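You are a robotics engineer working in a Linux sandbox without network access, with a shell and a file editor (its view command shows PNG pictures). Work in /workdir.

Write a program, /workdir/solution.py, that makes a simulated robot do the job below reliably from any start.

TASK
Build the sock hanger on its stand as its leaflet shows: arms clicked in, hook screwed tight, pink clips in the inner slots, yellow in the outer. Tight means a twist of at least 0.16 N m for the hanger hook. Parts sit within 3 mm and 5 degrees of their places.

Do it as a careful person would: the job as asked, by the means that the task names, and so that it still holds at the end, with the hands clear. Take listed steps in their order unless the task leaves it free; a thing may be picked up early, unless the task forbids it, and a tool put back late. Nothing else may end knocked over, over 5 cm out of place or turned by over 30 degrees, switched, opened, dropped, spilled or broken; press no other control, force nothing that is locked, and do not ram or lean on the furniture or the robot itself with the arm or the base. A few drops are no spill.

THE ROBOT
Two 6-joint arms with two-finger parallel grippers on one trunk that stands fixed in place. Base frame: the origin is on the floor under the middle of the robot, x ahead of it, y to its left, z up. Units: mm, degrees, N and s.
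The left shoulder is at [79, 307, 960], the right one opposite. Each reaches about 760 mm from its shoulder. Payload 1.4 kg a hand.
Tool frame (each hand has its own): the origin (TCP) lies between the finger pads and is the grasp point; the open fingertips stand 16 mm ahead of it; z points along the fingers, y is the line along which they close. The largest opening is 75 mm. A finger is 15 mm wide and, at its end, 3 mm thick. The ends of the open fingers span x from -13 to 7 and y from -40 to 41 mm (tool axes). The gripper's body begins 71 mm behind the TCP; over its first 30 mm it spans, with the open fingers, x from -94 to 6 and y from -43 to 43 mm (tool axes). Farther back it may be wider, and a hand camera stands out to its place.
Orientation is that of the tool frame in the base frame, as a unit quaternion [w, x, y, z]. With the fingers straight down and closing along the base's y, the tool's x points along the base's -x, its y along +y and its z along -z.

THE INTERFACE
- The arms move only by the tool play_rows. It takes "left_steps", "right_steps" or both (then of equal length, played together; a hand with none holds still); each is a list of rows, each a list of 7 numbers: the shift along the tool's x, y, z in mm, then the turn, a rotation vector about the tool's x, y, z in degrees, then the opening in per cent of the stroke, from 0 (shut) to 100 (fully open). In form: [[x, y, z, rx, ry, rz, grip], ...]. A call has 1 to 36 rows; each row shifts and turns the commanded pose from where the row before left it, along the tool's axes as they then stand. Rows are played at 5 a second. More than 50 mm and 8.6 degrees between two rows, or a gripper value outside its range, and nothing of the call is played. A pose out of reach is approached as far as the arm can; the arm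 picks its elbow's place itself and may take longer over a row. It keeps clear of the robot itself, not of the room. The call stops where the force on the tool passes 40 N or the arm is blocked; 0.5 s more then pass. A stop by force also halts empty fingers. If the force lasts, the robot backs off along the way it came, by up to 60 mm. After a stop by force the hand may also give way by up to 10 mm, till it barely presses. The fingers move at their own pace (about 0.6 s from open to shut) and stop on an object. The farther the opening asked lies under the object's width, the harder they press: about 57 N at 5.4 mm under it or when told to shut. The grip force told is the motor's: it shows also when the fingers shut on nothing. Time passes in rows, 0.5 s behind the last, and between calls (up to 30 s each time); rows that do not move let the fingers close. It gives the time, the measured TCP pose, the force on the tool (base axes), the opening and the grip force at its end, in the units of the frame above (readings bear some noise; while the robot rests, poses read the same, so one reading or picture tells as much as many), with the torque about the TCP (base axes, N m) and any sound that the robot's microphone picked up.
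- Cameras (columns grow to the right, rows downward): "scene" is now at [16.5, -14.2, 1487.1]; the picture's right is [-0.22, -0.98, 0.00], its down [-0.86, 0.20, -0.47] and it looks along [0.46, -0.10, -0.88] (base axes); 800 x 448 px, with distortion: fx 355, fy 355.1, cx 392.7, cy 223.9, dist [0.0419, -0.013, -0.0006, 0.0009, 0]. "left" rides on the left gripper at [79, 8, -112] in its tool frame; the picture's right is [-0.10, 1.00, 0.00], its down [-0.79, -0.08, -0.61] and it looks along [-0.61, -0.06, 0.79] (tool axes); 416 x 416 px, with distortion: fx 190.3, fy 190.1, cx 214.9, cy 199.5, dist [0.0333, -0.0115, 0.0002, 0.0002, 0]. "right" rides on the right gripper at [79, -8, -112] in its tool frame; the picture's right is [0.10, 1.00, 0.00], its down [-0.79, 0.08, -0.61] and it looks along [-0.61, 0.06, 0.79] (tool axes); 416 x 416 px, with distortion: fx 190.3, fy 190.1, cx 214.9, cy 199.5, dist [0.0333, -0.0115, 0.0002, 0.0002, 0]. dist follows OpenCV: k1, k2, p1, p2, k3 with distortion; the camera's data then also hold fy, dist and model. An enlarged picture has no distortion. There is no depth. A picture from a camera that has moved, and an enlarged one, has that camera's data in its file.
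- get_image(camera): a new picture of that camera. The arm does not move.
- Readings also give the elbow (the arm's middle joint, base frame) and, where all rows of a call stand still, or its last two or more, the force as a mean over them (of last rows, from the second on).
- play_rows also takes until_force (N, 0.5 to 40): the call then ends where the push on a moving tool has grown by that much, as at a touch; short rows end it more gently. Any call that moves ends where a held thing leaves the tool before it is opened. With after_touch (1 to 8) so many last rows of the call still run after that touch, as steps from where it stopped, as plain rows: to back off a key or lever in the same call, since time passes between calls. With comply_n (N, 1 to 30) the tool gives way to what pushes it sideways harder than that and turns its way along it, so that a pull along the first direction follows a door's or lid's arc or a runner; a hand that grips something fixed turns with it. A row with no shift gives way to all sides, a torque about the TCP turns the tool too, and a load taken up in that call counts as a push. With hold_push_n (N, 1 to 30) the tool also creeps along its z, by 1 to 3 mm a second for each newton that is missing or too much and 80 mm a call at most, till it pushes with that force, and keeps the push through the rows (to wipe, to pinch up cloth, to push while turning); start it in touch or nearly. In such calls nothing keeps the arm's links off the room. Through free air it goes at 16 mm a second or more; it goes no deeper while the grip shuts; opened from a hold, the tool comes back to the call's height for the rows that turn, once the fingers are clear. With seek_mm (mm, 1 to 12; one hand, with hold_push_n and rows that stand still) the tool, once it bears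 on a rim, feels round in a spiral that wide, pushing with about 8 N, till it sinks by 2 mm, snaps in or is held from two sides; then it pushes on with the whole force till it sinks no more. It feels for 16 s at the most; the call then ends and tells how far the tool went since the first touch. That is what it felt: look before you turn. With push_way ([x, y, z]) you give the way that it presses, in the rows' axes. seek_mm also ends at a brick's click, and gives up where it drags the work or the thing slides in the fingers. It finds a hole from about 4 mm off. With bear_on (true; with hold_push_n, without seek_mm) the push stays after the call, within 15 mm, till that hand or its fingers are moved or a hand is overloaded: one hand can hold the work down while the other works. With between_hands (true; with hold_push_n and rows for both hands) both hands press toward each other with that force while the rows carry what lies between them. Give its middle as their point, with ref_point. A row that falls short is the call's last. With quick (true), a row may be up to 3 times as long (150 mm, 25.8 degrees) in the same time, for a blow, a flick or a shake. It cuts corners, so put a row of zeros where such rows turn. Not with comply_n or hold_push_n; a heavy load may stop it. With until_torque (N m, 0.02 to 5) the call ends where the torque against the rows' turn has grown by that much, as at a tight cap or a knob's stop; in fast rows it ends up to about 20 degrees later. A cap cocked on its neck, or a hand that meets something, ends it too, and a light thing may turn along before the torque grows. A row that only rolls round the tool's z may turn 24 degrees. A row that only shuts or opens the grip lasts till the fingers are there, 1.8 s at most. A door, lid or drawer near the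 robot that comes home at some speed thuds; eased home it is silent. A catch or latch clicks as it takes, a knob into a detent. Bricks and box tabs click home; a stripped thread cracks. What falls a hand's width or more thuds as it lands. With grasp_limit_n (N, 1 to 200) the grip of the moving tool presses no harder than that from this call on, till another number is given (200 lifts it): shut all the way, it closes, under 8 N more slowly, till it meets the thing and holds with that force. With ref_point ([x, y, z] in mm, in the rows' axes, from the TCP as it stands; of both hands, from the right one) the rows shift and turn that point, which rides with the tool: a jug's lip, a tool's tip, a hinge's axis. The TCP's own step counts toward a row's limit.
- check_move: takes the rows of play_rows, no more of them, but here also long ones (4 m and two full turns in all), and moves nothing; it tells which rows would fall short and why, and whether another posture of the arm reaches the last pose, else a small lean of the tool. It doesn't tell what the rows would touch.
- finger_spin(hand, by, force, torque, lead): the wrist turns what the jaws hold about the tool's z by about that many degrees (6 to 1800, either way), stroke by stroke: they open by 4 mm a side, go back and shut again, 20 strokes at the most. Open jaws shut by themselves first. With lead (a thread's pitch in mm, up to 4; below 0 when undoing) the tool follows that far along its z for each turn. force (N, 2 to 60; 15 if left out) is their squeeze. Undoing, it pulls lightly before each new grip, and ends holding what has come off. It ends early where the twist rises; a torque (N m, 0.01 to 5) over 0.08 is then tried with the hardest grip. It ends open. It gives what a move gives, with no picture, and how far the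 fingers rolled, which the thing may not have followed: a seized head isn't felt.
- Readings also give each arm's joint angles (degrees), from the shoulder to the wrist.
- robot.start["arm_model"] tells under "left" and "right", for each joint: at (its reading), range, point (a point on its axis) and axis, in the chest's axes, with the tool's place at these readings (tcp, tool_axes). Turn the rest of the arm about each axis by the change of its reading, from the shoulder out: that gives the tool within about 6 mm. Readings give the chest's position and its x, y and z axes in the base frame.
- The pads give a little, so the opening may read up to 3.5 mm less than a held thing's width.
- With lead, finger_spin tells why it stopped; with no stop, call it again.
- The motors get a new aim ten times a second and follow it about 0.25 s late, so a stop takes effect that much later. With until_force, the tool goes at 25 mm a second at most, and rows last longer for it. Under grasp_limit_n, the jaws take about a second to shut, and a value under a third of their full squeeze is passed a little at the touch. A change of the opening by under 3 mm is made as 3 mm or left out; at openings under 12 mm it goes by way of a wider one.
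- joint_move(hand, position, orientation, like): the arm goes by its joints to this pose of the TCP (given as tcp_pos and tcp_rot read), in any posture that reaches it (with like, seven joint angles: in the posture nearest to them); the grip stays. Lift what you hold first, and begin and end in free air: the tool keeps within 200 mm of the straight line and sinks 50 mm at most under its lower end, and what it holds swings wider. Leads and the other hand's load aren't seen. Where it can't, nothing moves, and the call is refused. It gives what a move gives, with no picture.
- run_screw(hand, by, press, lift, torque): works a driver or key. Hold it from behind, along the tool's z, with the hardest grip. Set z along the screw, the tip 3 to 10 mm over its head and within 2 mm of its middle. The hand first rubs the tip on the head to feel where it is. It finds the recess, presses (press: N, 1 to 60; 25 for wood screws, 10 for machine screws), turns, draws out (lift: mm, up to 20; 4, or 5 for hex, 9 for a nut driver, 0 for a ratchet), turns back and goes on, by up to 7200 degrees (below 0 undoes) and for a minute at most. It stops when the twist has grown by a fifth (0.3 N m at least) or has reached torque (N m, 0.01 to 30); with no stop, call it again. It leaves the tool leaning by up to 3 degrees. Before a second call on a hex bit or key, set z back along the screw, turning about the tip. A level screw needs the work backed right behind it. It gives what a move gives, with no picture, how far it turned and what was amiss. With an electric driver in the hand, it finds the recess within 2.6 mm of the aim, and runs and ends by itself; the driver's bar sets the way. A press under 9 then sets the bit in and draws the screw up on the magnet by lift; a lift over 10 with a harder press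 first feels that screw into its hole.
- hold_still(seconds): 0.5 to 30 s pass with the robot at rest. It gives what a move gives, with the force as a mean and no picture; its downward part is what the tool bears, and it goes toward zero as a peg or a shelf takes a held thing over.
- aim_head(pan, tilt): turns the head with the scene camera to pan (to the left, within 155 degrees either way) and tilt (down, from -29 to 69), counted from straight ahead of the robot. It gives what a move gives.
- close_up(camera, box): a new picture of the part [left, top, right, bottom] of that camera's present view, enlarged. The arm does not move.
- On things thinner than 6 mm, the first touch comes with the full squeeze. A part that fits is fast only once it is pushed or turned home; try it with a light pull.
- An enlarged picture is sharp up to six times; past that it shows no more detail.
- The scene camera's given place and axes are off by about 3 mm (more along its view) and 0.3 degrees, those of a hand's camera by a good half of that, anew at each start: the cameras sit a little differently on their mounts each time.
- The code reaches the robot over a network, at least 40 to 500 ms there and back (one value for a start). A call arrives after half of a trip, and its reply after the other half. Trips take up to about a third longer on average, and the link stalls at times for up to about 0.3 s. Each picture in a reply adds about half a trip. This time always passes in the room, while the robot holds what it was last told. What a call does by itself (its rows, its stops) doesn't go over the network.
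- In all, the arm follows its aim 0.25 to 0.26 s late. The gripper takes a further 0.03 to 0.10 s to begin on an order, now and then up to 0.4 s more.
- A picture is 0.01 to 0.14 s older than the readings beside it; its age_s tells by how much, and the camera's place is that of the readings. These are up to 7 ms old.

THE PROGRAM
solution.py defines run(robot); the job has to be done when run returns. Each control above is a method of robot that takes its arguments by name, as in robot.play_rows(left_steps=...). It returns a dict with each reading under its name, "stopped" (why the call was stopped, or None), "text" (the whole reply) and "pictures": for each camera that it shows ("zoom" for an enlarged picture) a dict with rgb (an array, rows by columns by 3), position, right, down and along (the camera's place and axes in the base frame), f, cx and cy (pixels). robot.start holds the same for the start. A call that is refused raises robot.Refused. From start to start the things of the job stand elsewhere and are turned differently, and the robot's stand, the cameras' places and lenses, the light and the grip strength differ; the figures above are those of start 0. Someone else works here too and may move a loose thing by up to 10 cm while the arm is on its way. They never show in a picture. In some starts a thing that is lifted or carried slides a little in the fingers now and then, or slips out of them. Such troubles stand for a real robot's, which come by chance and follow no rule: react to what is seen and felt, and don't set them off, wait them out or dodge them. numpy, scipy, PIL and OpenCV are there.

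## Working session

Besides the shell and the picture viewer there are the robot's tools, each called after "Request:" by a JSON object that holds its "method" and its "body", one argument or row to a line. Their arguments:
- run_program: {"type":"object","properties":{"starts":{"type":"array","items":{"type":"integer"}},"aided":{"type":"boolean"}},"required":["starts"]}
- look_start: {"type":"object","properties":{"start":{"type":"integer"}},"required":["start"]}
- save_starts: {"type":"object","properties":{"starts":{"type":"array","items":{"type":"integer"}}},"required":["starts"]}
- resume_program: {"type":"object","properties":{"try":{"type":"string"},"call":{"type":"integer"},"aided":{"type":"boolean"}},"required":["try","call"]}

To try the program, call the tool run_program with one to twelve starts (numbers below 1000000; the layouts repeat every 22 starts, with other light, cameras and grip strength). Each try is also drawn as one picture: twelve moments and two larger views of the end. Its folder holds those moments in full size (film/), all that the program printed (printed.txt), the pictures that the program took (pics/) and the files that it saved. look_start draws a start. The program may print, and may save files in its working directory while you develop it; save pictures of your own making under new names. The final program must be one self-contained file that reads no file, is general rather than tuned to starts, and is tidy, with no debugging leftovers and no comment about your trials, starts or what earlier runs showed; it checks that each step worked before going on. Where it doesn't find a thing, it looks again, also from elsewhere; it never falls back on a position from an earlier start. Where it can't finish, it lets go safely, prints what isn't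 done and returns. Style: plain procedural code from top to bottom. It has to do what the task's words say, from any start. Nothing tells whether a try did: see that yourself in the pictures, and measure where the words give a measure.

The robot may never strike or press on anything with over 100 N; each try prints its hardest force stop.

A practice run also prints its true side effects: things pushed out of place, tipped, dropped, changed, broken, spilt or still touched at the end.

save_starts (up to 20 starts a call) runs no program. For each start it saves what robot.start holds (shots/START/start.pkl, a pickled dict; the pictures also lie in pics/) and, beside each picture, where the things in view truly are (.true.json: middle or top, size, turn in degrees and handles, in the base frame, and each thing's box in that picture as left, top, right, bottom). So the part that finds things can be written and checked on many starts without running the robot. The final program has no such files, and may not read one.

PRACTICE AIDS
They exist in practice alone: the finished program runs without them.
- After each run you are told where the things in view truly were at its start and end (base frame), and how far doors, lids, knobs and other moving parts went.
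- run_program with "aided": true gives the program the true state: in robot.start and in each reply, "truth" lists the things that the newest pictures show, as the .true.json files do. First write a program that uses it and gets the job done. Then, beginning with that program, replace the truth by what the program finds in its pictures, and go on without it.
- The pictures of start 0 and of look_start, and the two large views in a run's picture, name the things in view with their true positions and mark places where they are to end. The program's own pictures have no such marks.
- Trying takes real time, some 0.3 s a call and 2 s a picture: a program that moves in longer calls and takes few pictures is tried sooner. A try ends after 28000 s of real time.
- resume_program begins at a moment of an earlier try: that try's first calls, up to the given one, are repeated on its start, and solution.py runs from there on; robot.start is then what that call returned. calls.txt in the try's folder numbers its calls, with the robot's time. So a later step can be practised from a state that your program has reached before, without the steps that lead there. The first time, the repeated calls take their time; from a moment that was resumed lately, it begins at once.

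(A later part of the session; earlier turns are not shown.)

View /workdir/runs/041_start0/film.png

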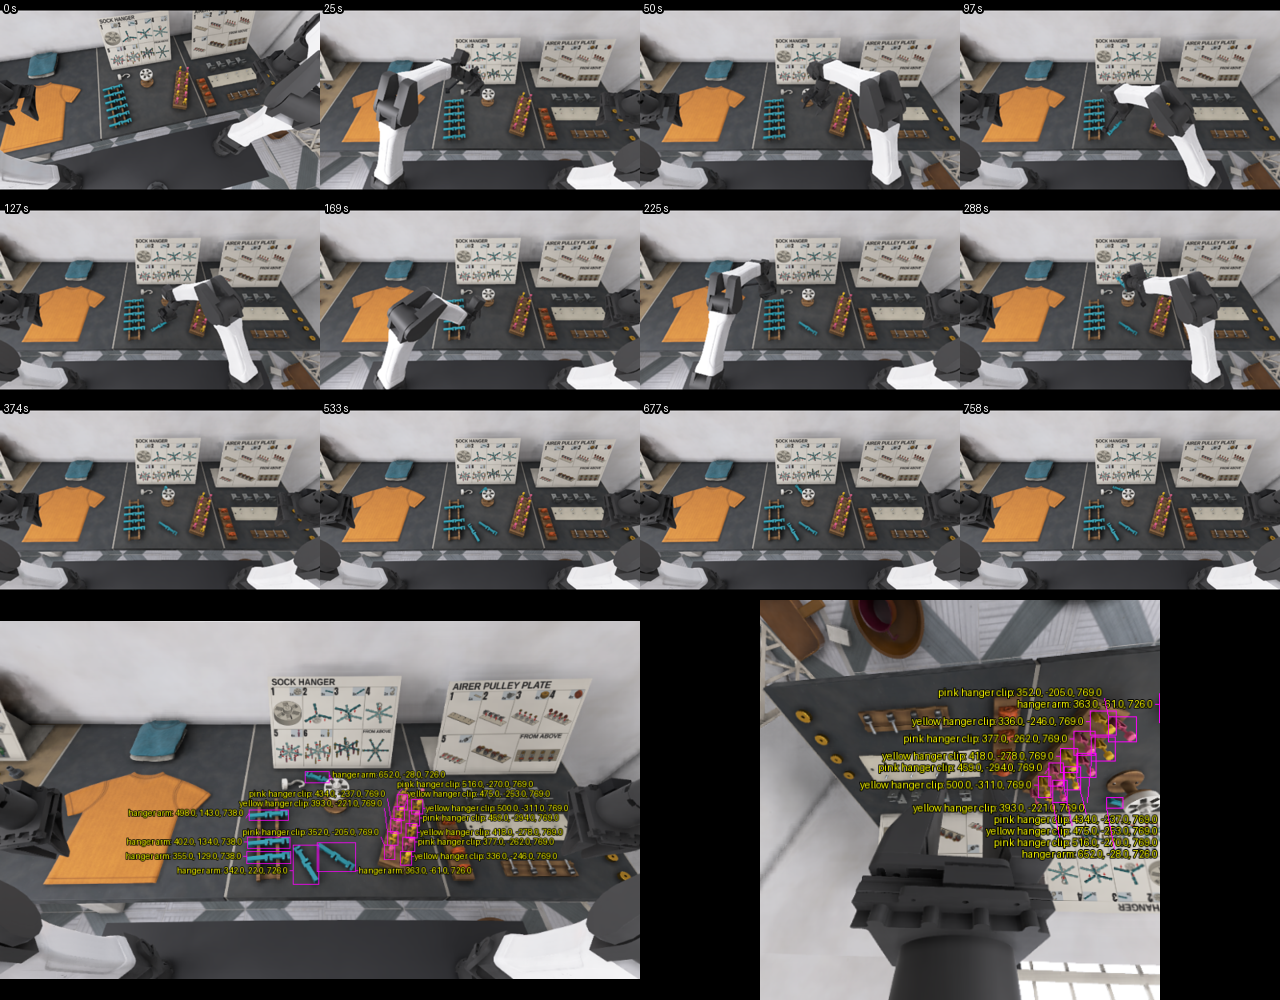

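```bash
cd /workdir; wc -l src/*; cat tools/build.sh; cat tools/final.sh; ls exp tools; ls runs | tail -5
```

```text
   202 src/10_geom.py
   180 src/20_shape.py
    69 src/25_kit.py
   119 src/30_fit.py
   173 src/40_move.py
   114 src/50_start.py
   146 src/55_world.py
   300 src/60_survey.py
   233 src/70_plan.py
   195 src/75_carry.py
   443 src/80_build.py
  2174 total
#!/bin/bash
# build.sh [experiment.py]
cd /workdir; cat src/*.py "$@" > solution.py; python3 -m py_compile solution.py && wc -l solution.py
#!/bin/bash
cd /workdir; cat src/*.py | grep -v '#dbg$' > solution.py; python3 -m py_compile solution.py && wc -l solution.py; python3 -m pyflakes solution.py 2>/dev/null
exp:
b1.py
c1.py
clips.py
common.py
drop.py
k.pkl
m1.py
m2.py
m3.py
m4.py
m5.py
m6.py
m7.py
m8.py
m9.py
q1.py
q2.py
r1.py
rdy.py
s1.py
s2.py
s7.pkl
survey.py

tools:
b2.py
ba.py
base.py
build.sh
cal1.py
cal2.py
cl.py
clipfit.py
d1.py
dev.py
e1.py
e2.py
e3.py
e4.py
e5.py
fe.py
final.sh
fing.py
fit.py
fits.py
hookfit.py
hubs.pkl
kin0.py
lay.py
lf.py
lg.sh
mk.sh
mont.py
mounts.pkl
mv.py
ov.sh
p1.py
p10.py
p11.py
p12.py
p13.py
p2.py
p3.py
p4.py
p5.py
p6.py
p7.py
p8.py
p9.py
pu.py
r1.py
r2.py
r3.py
resume.sh
shots.py
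sub.py
t1.py
t10.py
t2.py
t3.py
t4.py
t5.py
t6.py
t7.py
t8.py
t9.py
041_start15
041_start16
041_start4
041_start6
041_start9
```

```bash
cd /workdir; cat src/80_build.py
```

```text
# ---------------------------------------------------------------- putting parts in their places

def aim(frame):
    """The tool's pose that brings the held part to a frame."""
    tool = frame @ inv(now["holding"]["held"])
    if reserve(now["holding"]["hand"], tool) < -4:
        raise Trouble("the part sits so in the fingers that its place is out of reach")
    return tool


def downward(hand):
    return [float(v) for v in -where(hand)[2, :3]]


def see_hub(hand, cover=(), turns=(0,)):
    """Where the hand's camera sees the hub; its twist on the stand is noted."""
    for turns, reach, enough in ((turns, 5, 0.66), ((0, -4, 4, -8, 8, -13), 10, 0.55)):
        fit = sight(hand, built_shape(), [hanger() @ spin(turn) for turn in turns], reach, (3, 3, 2, 0.7, 0.7, 4), cover, HUB[0][::9, :3])
        if fit["share"] > enough:
            now["twist"] = between(now["hub"], fit["frame"])[5]
            return fit["frame"]
    raise Trouble("the hand's camera does not make out the hub")


def set_down(hand, frame, slant, width):
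    """Sets the held part down on the table."""
    def tool():
        pivot = frame @ inv(now["holding"]["held"]) @ pose((0, 0, 12))
        return over_table(aim(grounded(now["holding"]["kind"], pivot @ pose(turn=(0, -slant, 0)) @ inv(pivot) @ frame)), width, TABLE)

    travel(hand, raised(tool(), 30))
    in_hand()
    move(hand, raised(tool(), 8), pace=10)
    move(hand, raised(tool(), -0.5), pace=3)
    unload(hand)
    release(hand, width)


def press(hand, *pushes):
    """Presses down with one force after the other, and tells whether a click was heard."""
    for push in pushes:
        play(hand, [np.zeros(6)] * 8, hold_push_n=push, push_way=downward(hand))
        if "snap" in now["reply"]["text"] or "click" in now["reply"]["text"]:
            return True
    return False


def press_with_fingertips(arm):
    """Presses on the root of an arm that stands loose in its pocket."""
    ways = [(heading, tilt) for heading in range(0, 360, 15) for tilt in range(10, 55, 10)]
    pokes = np.array([arm["local"] @ tool_pose((25, 0, 9), heading, tilt) @ pose((-5.5, 0, -16)) for heading, tilt in ways])
    hand, i = easiest(raised(hanger() @ pokes, 2), 0, reliefs(), [np.sin(np.radians(heading)) ** 2 + (tilt / 40) ** 2 for heading, tilt in ways])
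    approach(hand, raised(hanger() @ pokes[i], 20), 0)
    tool = see_hub(hand) @ pokes[i]
    settle(hand, raised(tool, 9))
    heard = press(hand, 10, 26, 30)
    unload(hand)
    move(hand, raised(tool, 30), pace=12)
    return heard


def press_loose_arms():
    """An arm's "loose" counts the presses at which it was not heard to click."""
    for arm in now["built"].values():
        while 0 < arm.get("loose", 0) < 4:
            arm["loose"] += 1
            if press_with_fingertips(arm):
                arm["loose"] = 0


def into_pocket(hand, stop):
    """Lines an arm's peg up with its pocket, lowers it in and presses it home.

    The camera judges the peg's distance least well, so further tries aim a little outward or inward."""
    travel(hand, raised(aim(stop["frame"]), 30))
    for outward in (0, 2, -1.5, 3.5, 0.5, -2.5, 2, 5):
        in_hand()
        for height in (14.5, 12):
            seat = see_hub(hand, held_solids()) @ stop["local"]
            tool = aim(seat @ pose((outward, 0, 0)))
            settle(hand, raised(tool, height), 0.5)
        move(hand, raised(tool, 7), raised(tool, 0), pace=2.5)
        show(hand, "down", tool)  #dbg
        heard = press(hand, 10)
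        peg = apply(inv(seat) @ where(hand) @ now["holding"]["held"], (24, 0, 0))
        print("peg", outward, peg)  #dbg
        if heard or peg[2] < 3.3:
            break
        unload(hand)
        move(hand, raised(tool, 14), raised(tool, 28), pace=6)
    else:
        raise Trouble("an arm does not enter its pocket")
    heard = heard or press(hand, 26, 30)
    unload(hand)
    release(hand, 20)
    now["built"][stop["name"]] = dict(on_hanger(*stop["name"]), loose=int(not heard))
    press_loose_arms()


def see_slot(hand, stop, cover):
    """Where the hand's camera sees the hanger, judged by the arm that holds a slot."""
    k, radius = stop["name"][1], SLOT_RADIUS[stop["kind"]]
    frame = hanger() @ spin(60 * k)
    cover = cover + around(hand, frame @ pose((100, 0, 9)), now["built"]["arm", k], stop)
    for turns in ((0,), (0, -3, 3, -6, 6)):
        fit = sight(hand, ARM, [frame @ spin(turn) for turn in turns], 6, (3, 3, 2, 1, 1, 1.5), cover, column(oblong(45, 136, -12, 9), 0, 9))
        if fit["share"] > 0.6:
            now["twist"] += np.degrees(apply(inv(frame) @ fit["frame"], (radius, 0, 9))[1] / radius) * 0.8
            return fit["frame"] @ spin(-60 * k)
    raise Trouble("the hand's camera does not make out an arm's slot")


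def slide_clip(hand, *poses, pace=3):
    if not move(hand, *poses, pace=pace):
        raise Trouble("a clip did not get into its slot: %s" % now["reply"]["stopped"])


def into_slot(hand, stop):
    """Slides a clip's stem into its slot from the side, lets its head down on the arm and checks its seat.

    The hanger turns away from the push until its play on the stand is used up."""
    def tool(hub, out, up):
        return pose(slot_way(stop) * out + UP * up) @ aim(hub @ stop["local"])

    outs = way_out(stop, None) @ slot_way(stop) + np.array([7, 3.5, 0])
    clear = outs[(effort(hand, np.array([tool(hanger(), out, 6) for out in outs]), 20, reliefs(), 74) - outs / 2).argmin()]
    travel(hand, tool(hanger(), clear, 80))
    in_hand()
    hub = see_slot(hand, stop, held_solids())
    settle(hand, tool(hub, clear, 80), 1.2)
    try:
        slide_clip(hand, tool(hub, clear, 6), pace=12)
        in_hand()
        for out in (19, 14):
            hub = see_slot(hand, stop, held_solids())
            settle(hand, tool(hub, out, 6), 0.6)
        slide_clip(hand, tool(hub, 7, 6), tool(hub, 1, 6))
        hub = hub @ spin(max(0, PLAY - now["twist"]))
        now["twist"] = max(PLAY, now["twist"])
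        for _ in range(3):
            inside = tool(hub, -1.5, 6)
            slide_clip(hand, inside)
            hub = see_slot(hand, stop, held_solids())
            short = (where(hand) - tool(hub, 0, 6))[:3, 3] @ slot_way(stop)
            print("short", round(short, 1), round(now["twist"], 1))  #dbg
            if short < 1:
                break
        slide_clip(hand, raised(inside, -5.8))
    except Trouble:
        if now["holding"]:
            move(hand, raised(where(hand), max(0, (tool(hub, 0, 6) - where(hand))[2, 3])), tool(hub, clear, 6), pace=5)
        raise
    release(hand, 26, 25)
    now["things"].append(stop)
    now["twist"] = min(PLAY, now["twist"])
    hub = see_slot(hand, stop, placed(CLIP, frame_of(stop))[1])
    fit = sight(hand, CLIP, perches(hub @ stop["local"], stop), 8, (3, 3, 1, 3, 3, 2), around(hand, hub @ stop["local"], stop))
    miss = between(hub @ stop["local"], fit["frame"])
    print("seat", miss, round((hub @ stop["local"])[:3, :3] @ miss[:3] @ slot_way(stop), 1), round(fit["share"], 2), round(now["twist"], 1))  #dbg
    if fit["share"] < 0.5:
        raise Trouble("a clip is not seen in its slot")
    if size(miss[:2]) > 2.5 or size(miss[3:]) > 4:
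        stop["local"] = inv(hub) @ fit["frame"]
    elif "bound" not in stop:
        now["built"][stop["name"]] = now["things"].pop()


def heading_of(tool):
    return wrap(bearing(tool[:3, 1]) - 90)


def onto_stud(hand, stop):
    """Sets the hook on the stud and starts its thread under a light push."""
    travel(hand, raised(aim(stop["frame"]), 22))
    in_hand()
    for height in (10, 6):
        hub = see_hub(hand, held_solids())
        tool = aim(hub @ stop["local"])
        settle(hand, raised(tool, height), 0.5)
    move(hand, raised(tool, -1), pace=2)
    swings = np.array([swung(tool, hub[:3, 3], angle) for angle in range(10, 130, 10)])
    wind(hand, 10 * np.append(np.isinf(effort(hand, swings, 64, reliefs())), True).argmax(), hold_push_n=4, push_way=downward(hand))
    unload(hand)
    yaw = bearing((inv(hanger()) @ where(hand) @ now["holding"]["held"])[:3, 0])
    now["built"][stop["name"]], now["tight"] = on_hanger("hook", 0, yaw), 0
    release(hand, 66, 20)


def collar_grip(height, heading, tilt):
    return tool_pose(now["hub"][:3, 3] + UP * (height + 10), heading, tilt) @ pose((0, 0, -12))


def screwing_grip():
    """The hand, the tilt and the range of headings that give the longest strokes at the stud."""
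    headings, maps, best = np.arange(-150, 151, 5), reliefs(now["built"]["hook", 0]), (0,)
    for hand, tilt in itertools.product(HANDS, range(30, 55, 5)):
        free = effort(hand, np.array([collar_grip(10, heading, tilt) for heading in headings]), 66, maps, 8) < 1.8
        for run in np.split(np.arange(len(free)), np.flatnonzero(np.diff(free)) + 1):
            if free[run[0]]:
                best = max(best, (min(5 * len(run), 150) - tilt / 2, hand, tilt, headings[run[0]], headings[run[-1]]))
    if best[0] < 60:
        raise Trouble("no hand has room to turn the hook")
    return best[1:]


def see_hook(hand, turned):
    """How the hook stands on the stud after it was turned so far: its bearing and its height over the hub."""
    hook = now["built"]["hook", 0]
    yaw, height = bearing(frame_of(hook)[:3, 0]) - turned, hook["local"][2, 3] - turned * 1.25 / 360
    hub = see_hub(hand, placed(HOOK, spin(yaw, now["hub"][:3, 3] + UP * height))[1], (0, -4, 4))
    guess = hub @ spin(yaw - bearing(hub[:3, 0]), UP * height)
    fit = sight(hand, HOOK, [guess @ spin(turn) for turn in (0, -12, 12, 168, 180, 192)], 2, (0.3, 0.3, 2, 0.3, 0.3, 8))
    if fit["share"] < 0.43:
        raise Trouble("the hook is not seen on the stud")
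    yaw, height = bearing(fit["frame"][:3, 0]), height + np.clip(between(guess, fit["frame"])[2], -1.5, 1.5) * 0.6
    hook["local"] = spin(yaw - bearing(hanger()[:3, 0]), UP * height)
    return yaw, height


def screw_tight():
    """Turns the hook stroke by stroke. The hub gives on its stand like a spring, so its twist shows the torque."""
    hand, tilt, last, first = screwing_grip()
    print("screwing", hand, tilt, last, first)  #dbg
    heading = (first + last) / 2
    approach(hand, raised(collar_grip(now["built"]["hook", 0]["local"][2, 3], heading, tilt), 25), 66)
    (yaw, height), twists = see_hook(hand, 0), []
    for stroke in range(60):
        start = min(range(first, last, -5), key=lambda a: max(45, abs(wrap(yaw - a, 180))))
        if not move(hand, *[collar_grip(height, a, tilt) for a in np.linspace(heading, start, int(abs(start - heading) / 6) + 2)]):
            now["shunned"].append((hand, where(hand)))
            raise Trouble("the hand met something at the hook")
        set_width(hand, 0)
        if not grips_part(hand, KIT["hook"]["thick"]):
            raise Trouble("the fingers do not get the hook's collar")
        heading = heading_of(where(hand))
        for _ in range(40):
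            if heading < last + 4 or now["tight"] > 1:
                break
            step = 150 if height > 11.4 else 30 if height > 10.6 else 12 if now["twist"] > -7.5 else 6
            wind(hand, min(heading - last, step), until_torque=0.3)
            turned = wrap(heading - heading_of(where(hand)))
            heading, (yaw, height) = heading - turned, see_hook(hand, turned)
            twists.append(now["twist"])
            now["tight"] += now["twist"] < max(-11, min(-9.5, np.median(twists) - 3.8)) and height < 10.8
            print("stroke", stroke, round(heading), round(yaw), round(height, 2), round(now["twist"], 1), now["reply"][hand + "_ft_torque"][2], now["reply"]["stopped"])  #dbg
        if now["tight"] > 1:
            wind(hand, now["twist"] - 1)
            release(hand, 66, 25)
            now["twist"] = 0
            return see_hook(hand, 0)
        set_width(hand, 66, 3)
    raise Trouble("the hook does not get tight")


def straighten():
    """Nudges the hanger, by one of its arms, back to the middle of its play on the stand."""
    now["nudges"] += 1
    straddles = np.array([spin(60 * k) @ pinch((100, 0, 8.3), 180, tilt) for k in range(6) for tilt in range(15, 45, 5)])
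    hand, i = easiest(hanger() @ straddles, 32, reliefs())
    approach(hand, raised(hanger() @ straddles[i], 25), 32)
    for _ in range(4):
        hub = see_hub(hand, placed(HOOK, frame_of(now["built"]["hook", 0]))[1], (0, -2, 2))
        print("straighten", now["twist"])  #dbg
        move(hand, hub @ straddles[i], pace=8)
        if abs(now["twist"]) < 0.8:
            break
        move(hand, hub @ spin(-now["twist"] - PLAY * np.sign(now["twist"])) @ straddles[i], pace=4)
        now["twist"] = 0
    release(hand, 32, 30)


# ---------------------------------------------------------------- making room for the hanger

SWEEP = np.array([rot((0, 0, 60 * k + turn)) @ (radius, 0, 0) for k in range(6) for turn in range(-17, 10, 2) for radius in (100, 120, 137)])
PUSHES = dict(block=(72, [((40 * s, y, 15), (-s, 0, 0)) for s in (1, -1) for y in range(-110, 111, 10)]
                     + [((x, 130 * s, 15), (0, -s, 0)) for s in (1, -1) for x in (-20, 0, 20)]),
              leaflet=(115, [((x, height * np.tan(np.pi / 6), height), (0, 1, 0)) for x in range(-160, 161, 20) for height in (35, 70)]))


def clearance(name, frame):
    """How far the block or the leaflet keeps from where arms and hanging clips will be."""
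    x, y, _ = apply(inv(frame) @ now["hub"], SWEEP).T
    return (np.maximum(x * np.sign(x.mean()) - 40, abs(y) - 130) if name == "block" else 15 - y).min()


def pushed(frame, radius, spot, way):
    """Where a thing slides, whose weight rests about that radius out, when a fingertip pushes a spot of it a short way."""
    way = (way @ frame[:3, :3])[:2]
    shift = (radius ** 2 * way + spot * (spot @ way)) / (radius ** 2 + spot @ spot)
    return frame @ spin(np.degrees(spot[0] * shift[1] - spot[1] * shift[0]) / radius ** 2, (*shift, 0))


def plan_push(name, home):
    """The push that clears the hanger and leaves the thing nearest to its home: hand, first pose and way."""
    frame, maps, pushes = now[name], reliefs(), []
    rim = prism(oblong(-41, 41, -131, 131), 0, 1, foot=False, sides=False)[::3, :3]
    radius, sides = PUSHES[name]
    for spot, way in sides:
        way, moved = frame[:3, :3] @ way, frame
        for distance in range(5, 100, 5):
            moved = pushed(moved, radius, np.array(spot[:2]), 5 * way)
            points, off, turn = apply(moved, rim), size(moved[:2, 3] - home[:2, 3]), abs(wrap(between(home, moved)[5], 180))
            fresh = (abs(apply(inv(frame), points)[:, :2]) - (45, 135)).max(1) > 0
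            if turn > 25 or name == "block" and maps[0][cells(points[fresh])].max(initial=0) > TABLE:
                break
            if clearance(name, moved) > clearance(name, frame) + 2:
                pushes.append((max(0, 6 - clearance(name, moved)) * 2 + off / 2 + turn / 3, spot, way, distance, moved))
    tips = np.array([tool_pose((0, 0, 0), heading, tilt) @ pose((0, 0, -13)) for heading in range(-150, 151, 15) for tilt in range(0, 65, 10)])
    best = (np.inf,)
    for cost, spot, way, distance, moved in sorted(pushes, key=lambda push: push[0]):
        if cost < best[0]:
            firsts = pose(apply(frame, spot) - 17 * way) @ tips
            for hand in HANDS:
                ends = pose(way * distance) @ firsts
                total = cost + 2 * effort(hand, firsts, 0, maps, 60)
                total[(reserve(hand, pose(12 * way) @ ends) < 5) | (room(hand, frame @ inv(moved) @ ends, 0, maps) < 2)] = np.inf
                best = min(best, (total.min(), hand, firsts[total.argmin()], way * (distance + 11)), key=lambda push: push[0])
    return best[1:]


def push_aside(name):
    """Pushes the block of clips or the leaflet aside, as little as will do, if it stands under the hanger."""
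    home = now[name]
    for _ in range(5):
        print(name, round(clearance(name, now[name]), 1), between(home, now[name])[[0, 1, 5]])  #dbg
        push = plan_push(name, home) if clearance(name, now[name]) < 1 else ()
        if not push:
            break
        hand, first, way = push
        approach(hand, raised(first, 25), 0)
        if move(hand, first, pace=10):
            move(hand, pose(way) @ first, pace=5, until_force=22)
        show(hand, "pushed", pose(way) @ first)  #dbg
        move(hand, pose(-10 * unit(way)) @ where(hand), pose(-10 * unit(way) + 60 * UP) @ where(hand), pace=20)
        survey()


# ---------------------------------------------------------------- the job

SETBACKS, MOVES = 15, 70


def bring(thing, hand, grip, stop, slant):
    """Takes a part to its place or to a stop on the way there. A grip that fails is shunned from then on."""
    now["moves"] += 1
    if now["moves"] > MOVES:
        raise Trouble("the parts do not reach their places")
    print(now["reply"]["clock"], thing["kind"], thing["site"], frame_of(thing)[:3, 3].round(), hand, "->", stop["site"], stop.get("name"), "via" * ("bound" in stop), round(stop.get("strain", 0) / 0.7) or "", round(heading_of(stop["frame"] @ grip)), round(180 - lean(stop["frame"] @ grip)), now.pop("log"))  #dbg
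    now["shunned"].append((hand, frame_of(thing) @ grip))
    if not pick(thing, hand, grip, gape(thing), KIT[thing["kind"]]["thick"]):
        return
    now["shunned"][-1] = (hand, stop["frame"] @ grip)
    if stop["site"] == "table":
        set_down(hand, stop["frame"], slant, gape(stop))
        now["things"].append(stop)
        stop["frame"] = find(hand, stop, stop["frame"], 15)
    else:
        dict(pocket=into_pocket, stud=onto_stud, slot=into_slot)[stop["site"]](hand, stop)
    now["shunned"].pop()


def fetch_stranded():
    """Lays the parts that lie far off or the wrong way up where they are handy."""
    while now["moves"] < MOVES:
        moves = [(*fetch_move(thing), thing) for thing in stranded()]
        if not any(move_[0] < np.inf for move_ in moves):
            break
        cost, hand, grip, frame, thing = min(moves, key=lambda move_: move_[0])
        print(now["reply"]["clock"], "fetch", thing["kind"], thing["frame"][:3, 3].round(), round(lean(thing["frame"])), hand, round(cost, 1), "->", frame[:3, 3].round(), round(lean(frame)), apply(grip, (0, 0, 12)).round(), (thing["frame"] @ grip)[2, 1:3], (frame @ grip)[2, 1:3])  #dbg
        now["moves"] += 1
        now["shunned"].append((hand, thing["frame"] @ grip))
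        if pick(thing, hand, grip, ODD_WIDE, ODD_THICK):
            set_down(hand, frame, 0, ODD_WIDE)
            now["shunned"].pop()
            survey()


def left_to_do():
    missing = {kind: sum((kind, k) not in now["built"] for k in range(count)) for kind, count in COUNTS.items()}
    return ["%d %s part(s) not in place" % (n, kind) for kind, n in missing.items() if n] + ["hook not tight"] * int(now["tight"] < 2)


def next_step():
    """Does the first of the leaflet's steps that is still open."""
    press_loose_arms()
    push_aside("leaflet")
    push_aside("block")
    fetch_stranded()
    for kind in COUNTS:
        if open_goals(kind) or kind == "hook" and now["tight"] < 2:
            while open_goals(kind):
                move_ = choose(kind)
                if not move_:
                    return bring(*clearing_move(kind))
                bring(*move_)
            return screw_tight() if kind == "hook" else None
    straighten()


def build():
    """Goes from step to step. After each step or setback the hands are freed and the table is looked over anew."""
    setbacks = []
    while len(setbacks) < SETBACKS and setbacks.count(len(now["built"])) < 8:
        try:
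            free_hands()
            survey()
            if not left_to_do() and (abs(now["twist"]) < 0.8 or now["nudges"] > 2):
                return
            next_step()
        except Exception as trouble:
            print("Setback:", trouble)
            trace(trouble)  #dbg
            setbacks.append(len(now["built"]))


def attempt(step):
    """Tells whether a step went through."""
    try:
        step()
    except Exception as trouble:
        print("Setback:", trouble)
        trace(trouble)  #dbg
        return False
    return True


def run(robot):
    start = robot.start
    now.update(robot=robot, reply=start, lens=start["pictures"], width={h: 75 for h in HANDS}, sights={h: [] for h in HANDS},
               errors={h: USUAL_ERRORS for h in HANDS}, slack={h: np.zeros(6) for h in HANDS},
               mount={h: inv(read_pose(start, h)) @ camera_pose(start["pictures"][h]) for h in HANDS},
               twist=0.0, tight=0, moves=0, nudges=0, views=0, built={}, things=[], shunned=[], missed=[], holding=None)
    if any(attempt(get_ready) for _ in range(2)):
        build()
    finish()


def finish():
    undone = [] if any(attempt(free_hands) for _ in range(3)) else ["hands not clear"]
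    undone += left_to_do() + ["an arm not heard to click in" for arm in now["built"].values() if arm.get("loose")]
    print("Not done: " + ", ".join(undone) if undone else "The sock hanger is built.")
```

```bash
cd /workdir; cat src/10_geom.py src/20_shape.py src/25_kit.py
```

```text
import functools
import heapq
import itertools

import cv2
import numpy as np
from scipy.optimize import least_squares
from scipy.spatial import ConvexHull
from scipy.spatial.transform import Rotation

HANDS = ("left", "right")
SIDE = {"left": 1, "right": -1}
UP = np.array([0.0, 0.0, 1.0])
EYE = np.eye(4)


# ---------------------------------------------------------------- frames

def rot(vector):
    return cv2.Rodrigues(np.radians(np.asarray(vector, float)))[0]


def rotvec(frame):
    return np.degrees(Rotation.from_matrix(frame[:3, :3]).as_rotvec())


def pose(place=(0, 0, 0), turn=(0, 0, 0)):
    """A 4 x 4 frame from a place and a rotation vector (degrees) or matrix."""
    frame = np.eye(4)
    frame[:3, 3] = place
    frame[:3, :3] = turn if np.ndim(turn) == 2 else rot(turn)
    return frame


def spin(angle, place=(0, 0, 0)):
    return pose(place, (0, 0, angle))


def inv(frame):
    return pose(-frame[:3, :3].T @ frame[:3, 3], frame[:3, :3].T)


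def apply(frame, points):
    return np.asarray(points, float) @ frame[:3, :3].T + frame[:3, 3]


def nudged(frame, step):
    return frame @ pose(step[:3], step[3:6])


def between(first, second):
    """The step (shift and turn, in the first frame's axes) from one frame to the other."""
    step = inv(first) @ second
    return np.r_[step[:3, 3], rotvec(step)]


def raised(frame, height):
    return pose((0, 0, height)) @ frame


def backed(tool, distance):
    """A tool's pose drawn up by a distance, in the plane between its fingers."""
    return pose(unit(UP - tool[:3, 1] * tool[2, 1]) * distance) @ tool


def swung(frame, axis, angle):
    """A frame turned clockwise about the upright through a point."""
    return spin(-angle, axis) @ pose(-axis) @ frame


def size(vector):
    return float(np.linalg.norm(vector))


def unit(vector):
    return np.asarray(vector, float) / size(vector)


def bearing(vector):
    return float(np.degrees(np.arctan2(vector[1], vector[0])))


def turn_onto(way, goal):
    """The least turn that takes one direction onto another."""
    axis = np.cross(way, goal)
    return unit(axis if size(axis) > 1e-6 else (1, 0, 0)) * np.degrees(np.arctan2(size(axis), np.dot(way, goal)))


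def lean(frame):
    return float(np.degrees(np.arccos(np.clip(frame[2, 2], -1, 1))))


def wrap(angle, period=360):
    return (angle + period / 2) % period - period / 2


def tool_pose(place, heading, tilt):
    """Fingers down, leaning by tilt toward the heading; the camera trails behind them."""
    return pose(place, rot((0, 0, heading)) @ rot((0, -tilt, 0)) @ np.diag([-1.0, 1, -1]))


# ---------------------------------------------------------------- the robot's arms

JOINT_LOW = np.array([-148, -88, 28, -88, 2, -118.0])
JOINT_HIGH = np.array([173, 118, 175, 88, 178, 118.0])
FLANGE = pose((-44, 0, -166.3), np.diag([-1.0, 1, -1]))


def shoulder(hand):
    return np.array([60, 300 * SIDE[hand], 960.0])


def links(hand, q):
    """The frames of the six joints and of the tool."""
    s = SIDE[hand]
    frames = [spin(-s * q[0], shoulder(hand))]
    for place, turn in (((20, 0, 0), (0, q[1], 0)), ((0, 0, 264), (0, q[2] - 90, 0)),
                        ((245, 0, 60), (0, q[3] - 90, 0)), ((0, 0, -74), (s * (q[4] - 90), 0, 0)),
                        ((0, 0, 0), (0, 0, s * q[5]))):
        frames.append(frames[-1] @ pose(place, turn))
    return frames + [frames[-1] @ FLANGE]


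def joints_for(hand, tool, longest=None):
    """The joint angles for one pose or many. Out of reach, the elbow's angle falls below its limit;
    with longest, the wrist is drawn in to that distance from the shoulder instead."""
    s = SIDE[hand]
    wrist = tool @ inv(FLANGE)
    x, y, z = np.moveaxis(wrist[..., :3, 3] - shoulder(hand), -1, 0)
    swing = np.arctan2(y, x)
    ahead = wrist[..., 0, :3] * np.cos(swing)[..., None] + wrist[..., 1, :3] * np.sin(swing)[..., None]
    aside = wrist[..., 1, :3] * np.cos(swing)[..., None] - wrist[..., 0, :3] * np.sin(swing)[..., None]
    pitch = np.arctan2(ahead[..., 2], wrist[..., 2, 2])
    out, up = np.hypot(x, y) - 20 + 74 * np.sin(pitch), z + 74 * np.cos(pitch)
    upper, fore = 264, np.hypot(245, 60)
    span = np.clip(np.hypot(out, up), 30, longest or upper + fore - 1e-6)
    short = 0 if longest else np.maximum(0, np.hypot(out, up) - span) / 50
    q2 = np.arctan2(out, up) - np.arccos((upper ** 2 + span ** 2 - fore ** 2) / (2 * upper * span))
    q3 = np.arccos((span ** 2 - upper ** 2 - fore ** 2) / (2 * upper * fore)) + np.arctan2(60, 245)
    return np.degrees(np.stack([-s * swing, q2, q3 - short, pitch - q2 - q3 + np.pi,
                                np.pi / 2 - s * np.arcsin(np.clip(aside[..., 2], -1, 1)),
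                                s * np.arctan2(aside[..., 0], aside[..., 1])], -1))


def sag(hand, q):
    """How far the arm's own weight bends its joints."""
    frames = links(hand, q)
    masses = [(1.2, apply(frames[1], (0, 0, 140))), (1.0, apply(frames[2], (130, 0, 50))),
              (0.4, apply(frames[3], (0, 0, -50))), (0.8, apply(frames[5], (0, 0, -60)))]
    bends = np.zeros(6)
    for j, axis, softness in ((1, 1, 0.04), (2, 1, 0.06), (3, 1, 0.53), (4, 0, 1.5 * SIDE[hand])):
        arm = sum(mass * (place - frames[j][:3, 3]) for mass, place in masses[j - 1:]) * 0.00981
        bends[j] = softness * (arm[0] * frames[j][1, axis] - arm[1] * frames[j][0, axis])
    return bends


def read_pose(reply, hand):
    w, x, y, z = reply[hand + "_tcp_rot"]
    return pose(reply[hand + "_tcp_pos"], Rotation.from_quat([x, y, z, w]).as_matrix())


# ---------------------------------------------------------------- cameras

def camera_pose(picture):
    u, _, v = np.linalg.svd(np.array([picture["right"], picture["down"], picture["along"]], float).T)
    return pose(picture["position"], u @ v)


def pixels(picture, points):
    """Where points, given in the camera's frame, show in the picture."""
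    points = np.atleast_2d(points)
    x, y = points[:, 0] / points[:, 2], points[:, 1] / points[:, 2]
    if "dist" in picture:
        k1, k2, p1, p2, k3 = picture["dist"]
        r = np.minimum(x * x + y * y, 2.5)
        g = 1 + k1 * r + k2 * r * r + k3 * r ** 3
        x, y = x * g + 2 * p1 * x * y + p2 * (r + 2 * x * x), y * g + p1 * (r + 2 * y * y) + 2 * p2 * x * y
    return np.c_[picture["f"] * x + picture["cx"], picture.get("fy", picture["f"]) * y + picture["cy"]]


def rays(picture, spots):
    """Directions, in the camera's frame, through spots of the picture."""
    lens = np.array([[picture["f"], 0, picture["cx"]], [0, picture.get("fy", picture["f"]), picture["cy"]], [0, 0, 1.0]])
    flat = cv2.undistortPoints(np.array(spots, float).reshape(-1, 1, 2), lens, np.array(picture.get("dist", [0] * 5), float))
    return np.c_[flat[:, 0], np.ones(len(flat))]


def on_level(picture, spots, height):
    """The places at a height that show at spots of a picture; "eye" is its camera's frame."""
    eye = picture["eye"]
    ways = rays(picture, spots) @ eye[:3, :3].T
    return eye[:3, 3] + ways * ((height - eye[2, 3]) / np.minimum(ways[:, 2:], -0.01))


def spots_of(picture, places):
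    """The pixels of a picture, or of its border, at which places of the base frame show."""
    points = apply(inv(picture["eye"]), places).clip((-np.inf, -np.inf, 1), None)
    return np.round(pixels(picture, points)).clip(0, np.array(picture["rgb"].shape[1::-1]) - 1).astype(int)


def shades_at(picture, spots):
    return picture["rgb"][spots[:, 1], spots[:, 0]] + 1.0

# ---------------------------------------------------------------- shapes
# A shape is (edges, solids). A row of edges holds a point, the edge's direction, the normals
# of its two faces and whether these belong to one curved face. A solid is a set of half spaces.

def solid(points):
    return np.unique(ConvexHull(np.asarray(points, float)).equations.round(5), axis=0)


def column(outline, bottom, top):
    return [(x, y, z) for x, y in outline for z in (bottom, top)]


def circle(radius, count=48):
    angle = np.arange(count) * 2 * np.pi / count
    return np.c_[radius * np.cos(angle), radius * np.sin(angle)]


def oblong(x0, x1, y0, y1):
    return [(x0, y0), (x1, y0), (x1, y1), (x0, y1)]


def edge(start, end, first, second, curved=False):
    start, end = np.array(start, float), np.array(end, float)
    count = max(1, round(size(end - start) / 1.2))
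    return [[*(start + (end - start) * (i + 0.5) / count), *unit(end - start), *first, *second, curved]
            for i in range(count)]


def prism(outline, bottom, top, lid=True, foot=True, sides=True):
    corners = np.array(outline, float)
    runs = np.roll(corners, -1, 0) - corners
    normals = [unit((run[1], -run[0], 0)) for run in runs]
    rows = []
    for i, (a, b) in enumerate(zip(corners, corners + runs)):
        if lid:
            rows += edge((*a, top), (*b, top), UP, normals[i])
        if foot:
            rows += edge((*a, bottom), (*b, bottom), -UP, normals[i])
        if sides:
            rows += edge((*a, bottom), (*a, top), normals[i - 1], normals[i], normals[i - 1] @ normals[i] > 0.85)
    return np.array(rows)


def slab(outline, bottom, top, **which):
    return prism(outline, bottom, top, **which), [solid(column(outline, bottom, top))]


def drum(radius, bottom, top, count=48, **which):
    return prism(circle(radius, count), bottom, top, **which), [solid(column(circle(radius, 16), bottom, top))]


def placed(shape, frame):
    edges = shape[0].copy()
    edges[:, :3] = apply(frame, edges[:, :3])
    for k in (3, 6, 9):
        edges[:, k:k + 3] = edges[:, k:k + 3] @ frame[:3, :3].T
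    back = inv(frame)
    return edges, [s @ back for s in shape[1]]


def joined(*shapes):
    return np.vstack([s[0] for s in shapes]), [part for s in shapes for part in s[1]]


def hub_shape():
    """Origin: the middle of the hub's top face; the pockets lie at multiples of 60 degrees."""
    mouth = prism(oblong(14.8, 33.3, -6.35, 6.35), -1, 0, foot=False, sides=False)
    mouth[:, 9:12] = UP
    return joined(drum(38, -17.7, 0, 96), drum(12, 0, 9.7, foot=False), drum(3, 9.7, 20.5, 24, foot=False, lid=False),
                  *[placed((mouth, []), spin(60 * k)) for k in range(6)])


def stand_shape():
    return joined(drum(42, -89.3, -81.4, 96), drum(32.5, -26.6, -17.7, 64, lid=False),
                  drum(12, -81.4, -26.6, lid=False, foot=False))


def arm_shape():
    """Origin: on the hub's axis, level with the bar's underside; x runs outward."""
    def slot(x):
        return [(x - 11, -6), (x - 11, -12), (x - 5.5, -12), (x - 2.55, -7), (x - 2.55, 2.55), (x + 2.55, 2.55),
                (x + 2.55, -7), (x + 5.5, -12), (x + 11, -12)]
    outline = ([(15, -6)] + slot(76) + [(87, -6)] + slot(125)
               + [(136, 9), (114, 9), (114, 6), (87, 6), (87, 9), (65, 9), (65, 6), (15, 6)])
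    peg, point = oblong(15, 33, -6, 6), oblong(16.5, 31.5, -4.5, 4.5)
    edges = np.vstack([prism(outline, 0, 9), prism(peg, -8.7, 0, lid=False, foot=False),
                       prism(point, -10.3, 0, lid=False, sides=False)])
    solids = [solid(column(oblong(15, 73.4, -6, 6), 0, 9)), solid(column(oblong(78.6, 122.4, -6, 6), 0, 9)),
              solid(column(peg, -8.7, 0) + column(point, -10.3, 0))]
    for x in (76, 125):
        solids.append(solid(column(oblong(x - 11, x + 11, 2.55, 9), 0, 9)))
        solids += [solid(column([(x + s * 11, -12), (x + s * 5.5, -12), (x + s * 2.55, -7), (x + s * 2.55, 9),
                                 (x + s * 11, 9)], 0, 9)) for s in (1, -1)]
    return edges, solids


def bevel(radius, bottom, top):
    """The upper rim of a chamfer."""
    rim = prism(circle(radius, 32), bottom, top, foot=False, sides=False)
    rim[:, 9:12] = (rim[:, 9:12] + UP) / np.sqrt(2)
    return rim, [solid(column(circle(radius, 16), bottom, top))]


def hook_shape():
    """Origin: the middle of the collar's underside; the open side of the loop faces x."""
    bore = prism(circle(5.5, 32), 0, 1, lid=False, sides=False)
    bore[:, 9:12] = -UP
    parts = [drum(18.95, 0, 12.5), bevel(15.45, 12.5, 15.9), (bore, [])]
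    for a, b in zip(WIRE, WIRE[1:]):
        way = unit(b - a)
        parts.append(placed(drum(4, 0, size(b - a), 16, lid=False, foot=False),
                            pose(a, np.c_[np.cross((0, 1, 0), way), (0, 1, 0), way])))
    return joined(*parts)


def clip_shape():
    """Origin: the middle of the head's underside; x runs along the crossbar."""
    outline = [(1.7, -47.4), (0.3, -53), (0.3, -74), (3.85, -74), (6.2, -62.5), (5.75, -49.4), (8.85, -23.4), (6.1, -23.4)]
    edges = prism(outline, -4.85, 4.85)
    solids = [solid(column(part, -4.85, 4.85)) for part in ([outline[0]] + outline[5:], outline[:6])]
    leg = placed((edges[(edges[:, 0] > 1.69) | (edges[:, 1] < -73.9)], solids), pose(turn=(90, 0, 0)))
    return joined(drum(6.5, 0, 10.7, 32), bevel(5, 10.7, 12.25), drum(1.8, -19.6, 0, 16, lid=False, foot=False),
                  slab(oblong(-8.6, 8.6, -2.5, 2.5), -23.9, -19.6), leg, placed(leg, spin(180)))


def block_shape():
    """Origin: the middle of the underside; the holes stand in two rows along y."""
    mouth = prism(oblong(-8.65, 8.65, -5.8, 5.8), 29, 30, foot=False, sides=False)
    mouth[:, 9:12] = UP
    return joined(slab(oblong(-40, 40, -130, 130), 0, 30), *[placed((mouth, []), pose((*hole[:2, 3], 0))) for hole in HOLES])


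def depth_in(points, solids):
    """How far each point is outside of the solids; inside it is below zero."""
    return np.min([(points @ planes[:, :3].T + planes[:, 3]).max(1) for planes in solids], axis=0)


def cloud(shape, gap):
    """Points spread through a shape's bulk."""
    corners = shape[0][:, :3]
    grid = np.stack(np.meshgrid(*[np.linspace(a + 0.2, b - 0.2, int((b - a) / gap) + 2)
                                  for a, b in zip(corners.min(0), corners.max(0))]), -1).reshape(-1, 3)
    return grid[depth_in(grid, shape[1]) < 0]


def hand_parts(opening):
    """The corners of the two fingers, the gripper's body, its motor and its camera, in the tool's frame."""
    outline = [(5.5, 16, 2.8), (-6, 16, 2.8), (6, -11, 8), (-30, -11, 8), (8, -62, 26), (-90, -62, 26), (-75, -45, 18)]
    fingers = [[(x, s * (opening / 2 + y), z) for x, z, thick in outline for y in (0, thick)] for s in (1, -1)]
    return fingers + [column(oblong(-94, 8, -45, 45), -100, -62), column(circle(36, 12) - (44, 0), -200, -100),
                      apply(pose((79, 0, -112), (0, -37.7, 0)), column(oblong(-15, 15, -23, 23), -28, 2)),
                      column(oblong(-8, 79, -12, 12), -140, -130)]


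def skin(corners, gap):
    """Points spread over the faces of a convex body."""
    corners, points = np.array(corners, float), []
    for a, b, c in corners[ConvexHull(corners).simplices]:
        n = int(2 * max(size(b - a), size(c - a), size(c - b)) / gap) + 1
        points += [a + (b - a) * i / n + (c - a) * j / n for i in range(n + 1) for j in range(n + 1 - i)]
    points = np.array(points)
    return np.vstack([corners, points[np.unique(np.round(points / gap), axis=0, return_index=True)[1]]])


def fingertip_shape(opening):
    """The fingertips' outline as the hand's own camera sees it."""
    line = np.array([(-17.2, 0.06, 3.2), (-5.9, 0.12, 16), (5.1, 0.12, 15.65), (5.1, 2.8, 15.45), (5.1, 7.5, -10.8)])
    lines = [(line + (0, opening / 2, 0)) * (1, s, 1) for s in (1, -1)]
    return np.array([row for line in lines for a, b in zip(line, line[1:]) for row in edge(a, b, UP, -UP)]), []


WIRE = np.array([(0, 0, 16), (0, 0, 26), (-1.9, 0, 31)]
                + [(18 * np.cos(a), 0, 54 + 18 * np.sin(a)) for a in np.radians(np.linspace(223, -3, 11))])
HOLES = [pose((x, y, 80.5)) for x in (-22, 22) for y in range(-110, 111, 44)]
LEAFLET_FACE = pose(turn=(60, 0, 0))
LEAFLET = placed(slab(oblong(-210, 210, 0, 297), -1, 0, foot=False, sides=False), LEAFLET_FACE)
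LEAFLET_POINTS = apply(LEAFLET_FACE, np.stack(np.meshgrid(np.arange(-216, 217, 4), np.arange(0, 305, 4), [0]), -1).reshape(-1, 3))
HUB, STAND, ARM, HOOK, CLIP, BLOCK = hub_shape(), stand_shape(), arm_shape(), hook_shape(), clip_shape(), block_shape()



# ---------------------------------------------------------------- the parts of the kit
# rests: a part's frames over a spot of the table, one for each way in which it can lie there.
# grips: the tool's frames in the part's frame, by heading and tilt; fine tells which leave the part untouched.
# stretches: thin spots, on a line along the part's axis "long", where an odd grip can move a part that lies awkwardly.

TABLE, HUB_TOP = 720.0, 809.5
TILTS = np.arange(-160, 161, 5)
ODD_THICK, ODD_WIDE = (3, 17), 30


def resting(shape, middle, up, height=0):
    frame = pose(turn=turn_onto(up, UP)) @ pose(-np.array(middle))
    return raised(frame, height - apply(frame, shape[0][:, :3])[:, 2].min())


def part(shape, middle, ups, gap=1.6):
    return dict(shape=shape, bulk=cloud(shape, gap), points=cloud(shape, 2.2 * gap), middle=np.array(middle, float),
                rests=[resting(shape, middle, up[:3], *up[3:]) for up in ups])


def tumbled(kit, axis, rolls):
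    """A part's frames where it has fallen on other things, with its long axis sloping or lifted off the table."""
    slopes = [(slope, 0) for slope in range(-60, 61, 12)] + list(itertools.product(range(-24, 25, 12), (15, 30, 45, 100)))
    return [resting(kit["shape"], kit["middle"], np.roll(rot((roll, 0, 0)) @ rot((0, slope, 0)) @ UP, axis), height)
            for roll in rolls for slope, height in slopes]


def pinch(spot, heading, tilt):
    """The tool's pose with the fingertips' middle on a spot, but no part of them over 5.5 mm below it."""
    tool = tool_pose(spot, heading, tilt) @ pose((0, 0, -12))
    return raised(tool, max(0, spot[2] - 5.5 - apply(tool, [(5.5, 0, 16), (-6, 0, 16)])[:, 2].min()))


def untouched(shape, frames, width):
    """For each grip, whether the hand, opened so wide, is clear of the part."""
    solids, points = [solid(corners) for corners in hand_parts(width)], shape[0][::4, :3]
    return np.array([min(depth_in(p, solids[:2]).min(), depth_in(p, solids[2:]).min() - 4) > 0
                     for p in (apply(inv(grip), points) for grip in frames)])


def grips(shape, spot, headings, thick, wide):
    """Grips on a spot where the part is so thick; the fingers come so wide apart."""
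    frames = np.array([[pinch(spot, heading, tilt) for tilt in TILTS] for heading in headings])
    return dict(grips=frames, fine=np.array([untouched(shape, row, thick + 0.8) for row in frames]),
                spot=np.array(spot, float), thick=(thick - 4, thick + 1.5), wide=wide)


def squared(kind, grip):
    """An odd grip as it is once the part has turned its flat sides to the pads."""
    across = grip[:3, 1] * (1 - KIT[kind]["long"])
    pad = apply(grip, (0, 0, 12))
    return pose(pad, turn_onto(grip[:3, 1], across if kind == "hook" else across * (abs(across) == abs(across).max()))) @ pose(-pad) @ grip


KIT = dict(arm=dict(part(ARM, (75, 0, 0), [(0, 0, 1, 7.2), (-0.098, 0, 1), (0, 0, -1), (0, 1, 0), (0, -1, 0)]),
                    **grips(ARM, (27, 0, 8.3), (0, 180), 12, 28),
                    stretches=[(x, 0, 4.5) for x in (25, 50, 100)], long=EYE[0, :3]),
           hook=dict(part(HOOK, (0, 0, 10), [(0, 0, 1), (0.29, -0.94, -0.19), (0.29, 0.94, -0.19)]),
                     **grips(HOOK, (0, 0, 8.2), range(0, 360, 10), 38, 64), stretches=[(0, 0, 71.5)], long=EYE[0, :3]),
           pink=dict(part(CLIP, (0, 0, -30), [(0, 1, -0.02), (1, 0, -0.07)]),
                     **grips(CLIP, (0, 0, 8.2), range(0, 360, 5), 13, 28), stretches=[(0, 0, z) for z in (-38, -52, -66)], long=UP),
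           block=part(BLOCK, (0, 0, 0), [(0, 0, 1)], 3.5))
KIT["yellow"] = KIT["pink"]
FALLEN = dict(arm=tumbled(KIT["arm"], 0, range(0, 360, 45)), hook=tumbled(KIT["hook"], 2, range(0, 360, 30)),
              pink=tumbled(KIT["pink"], 2, range(0, 180, 45)), yellow=tumbled(KIT["pink"], 2, range(0, 180, 45)))
COUNTS = dict(arm=6, hook=1, pink=6, yellow=6)
HUB_POINTS = cloud(joined(HUB, STAND), 1.8)
```

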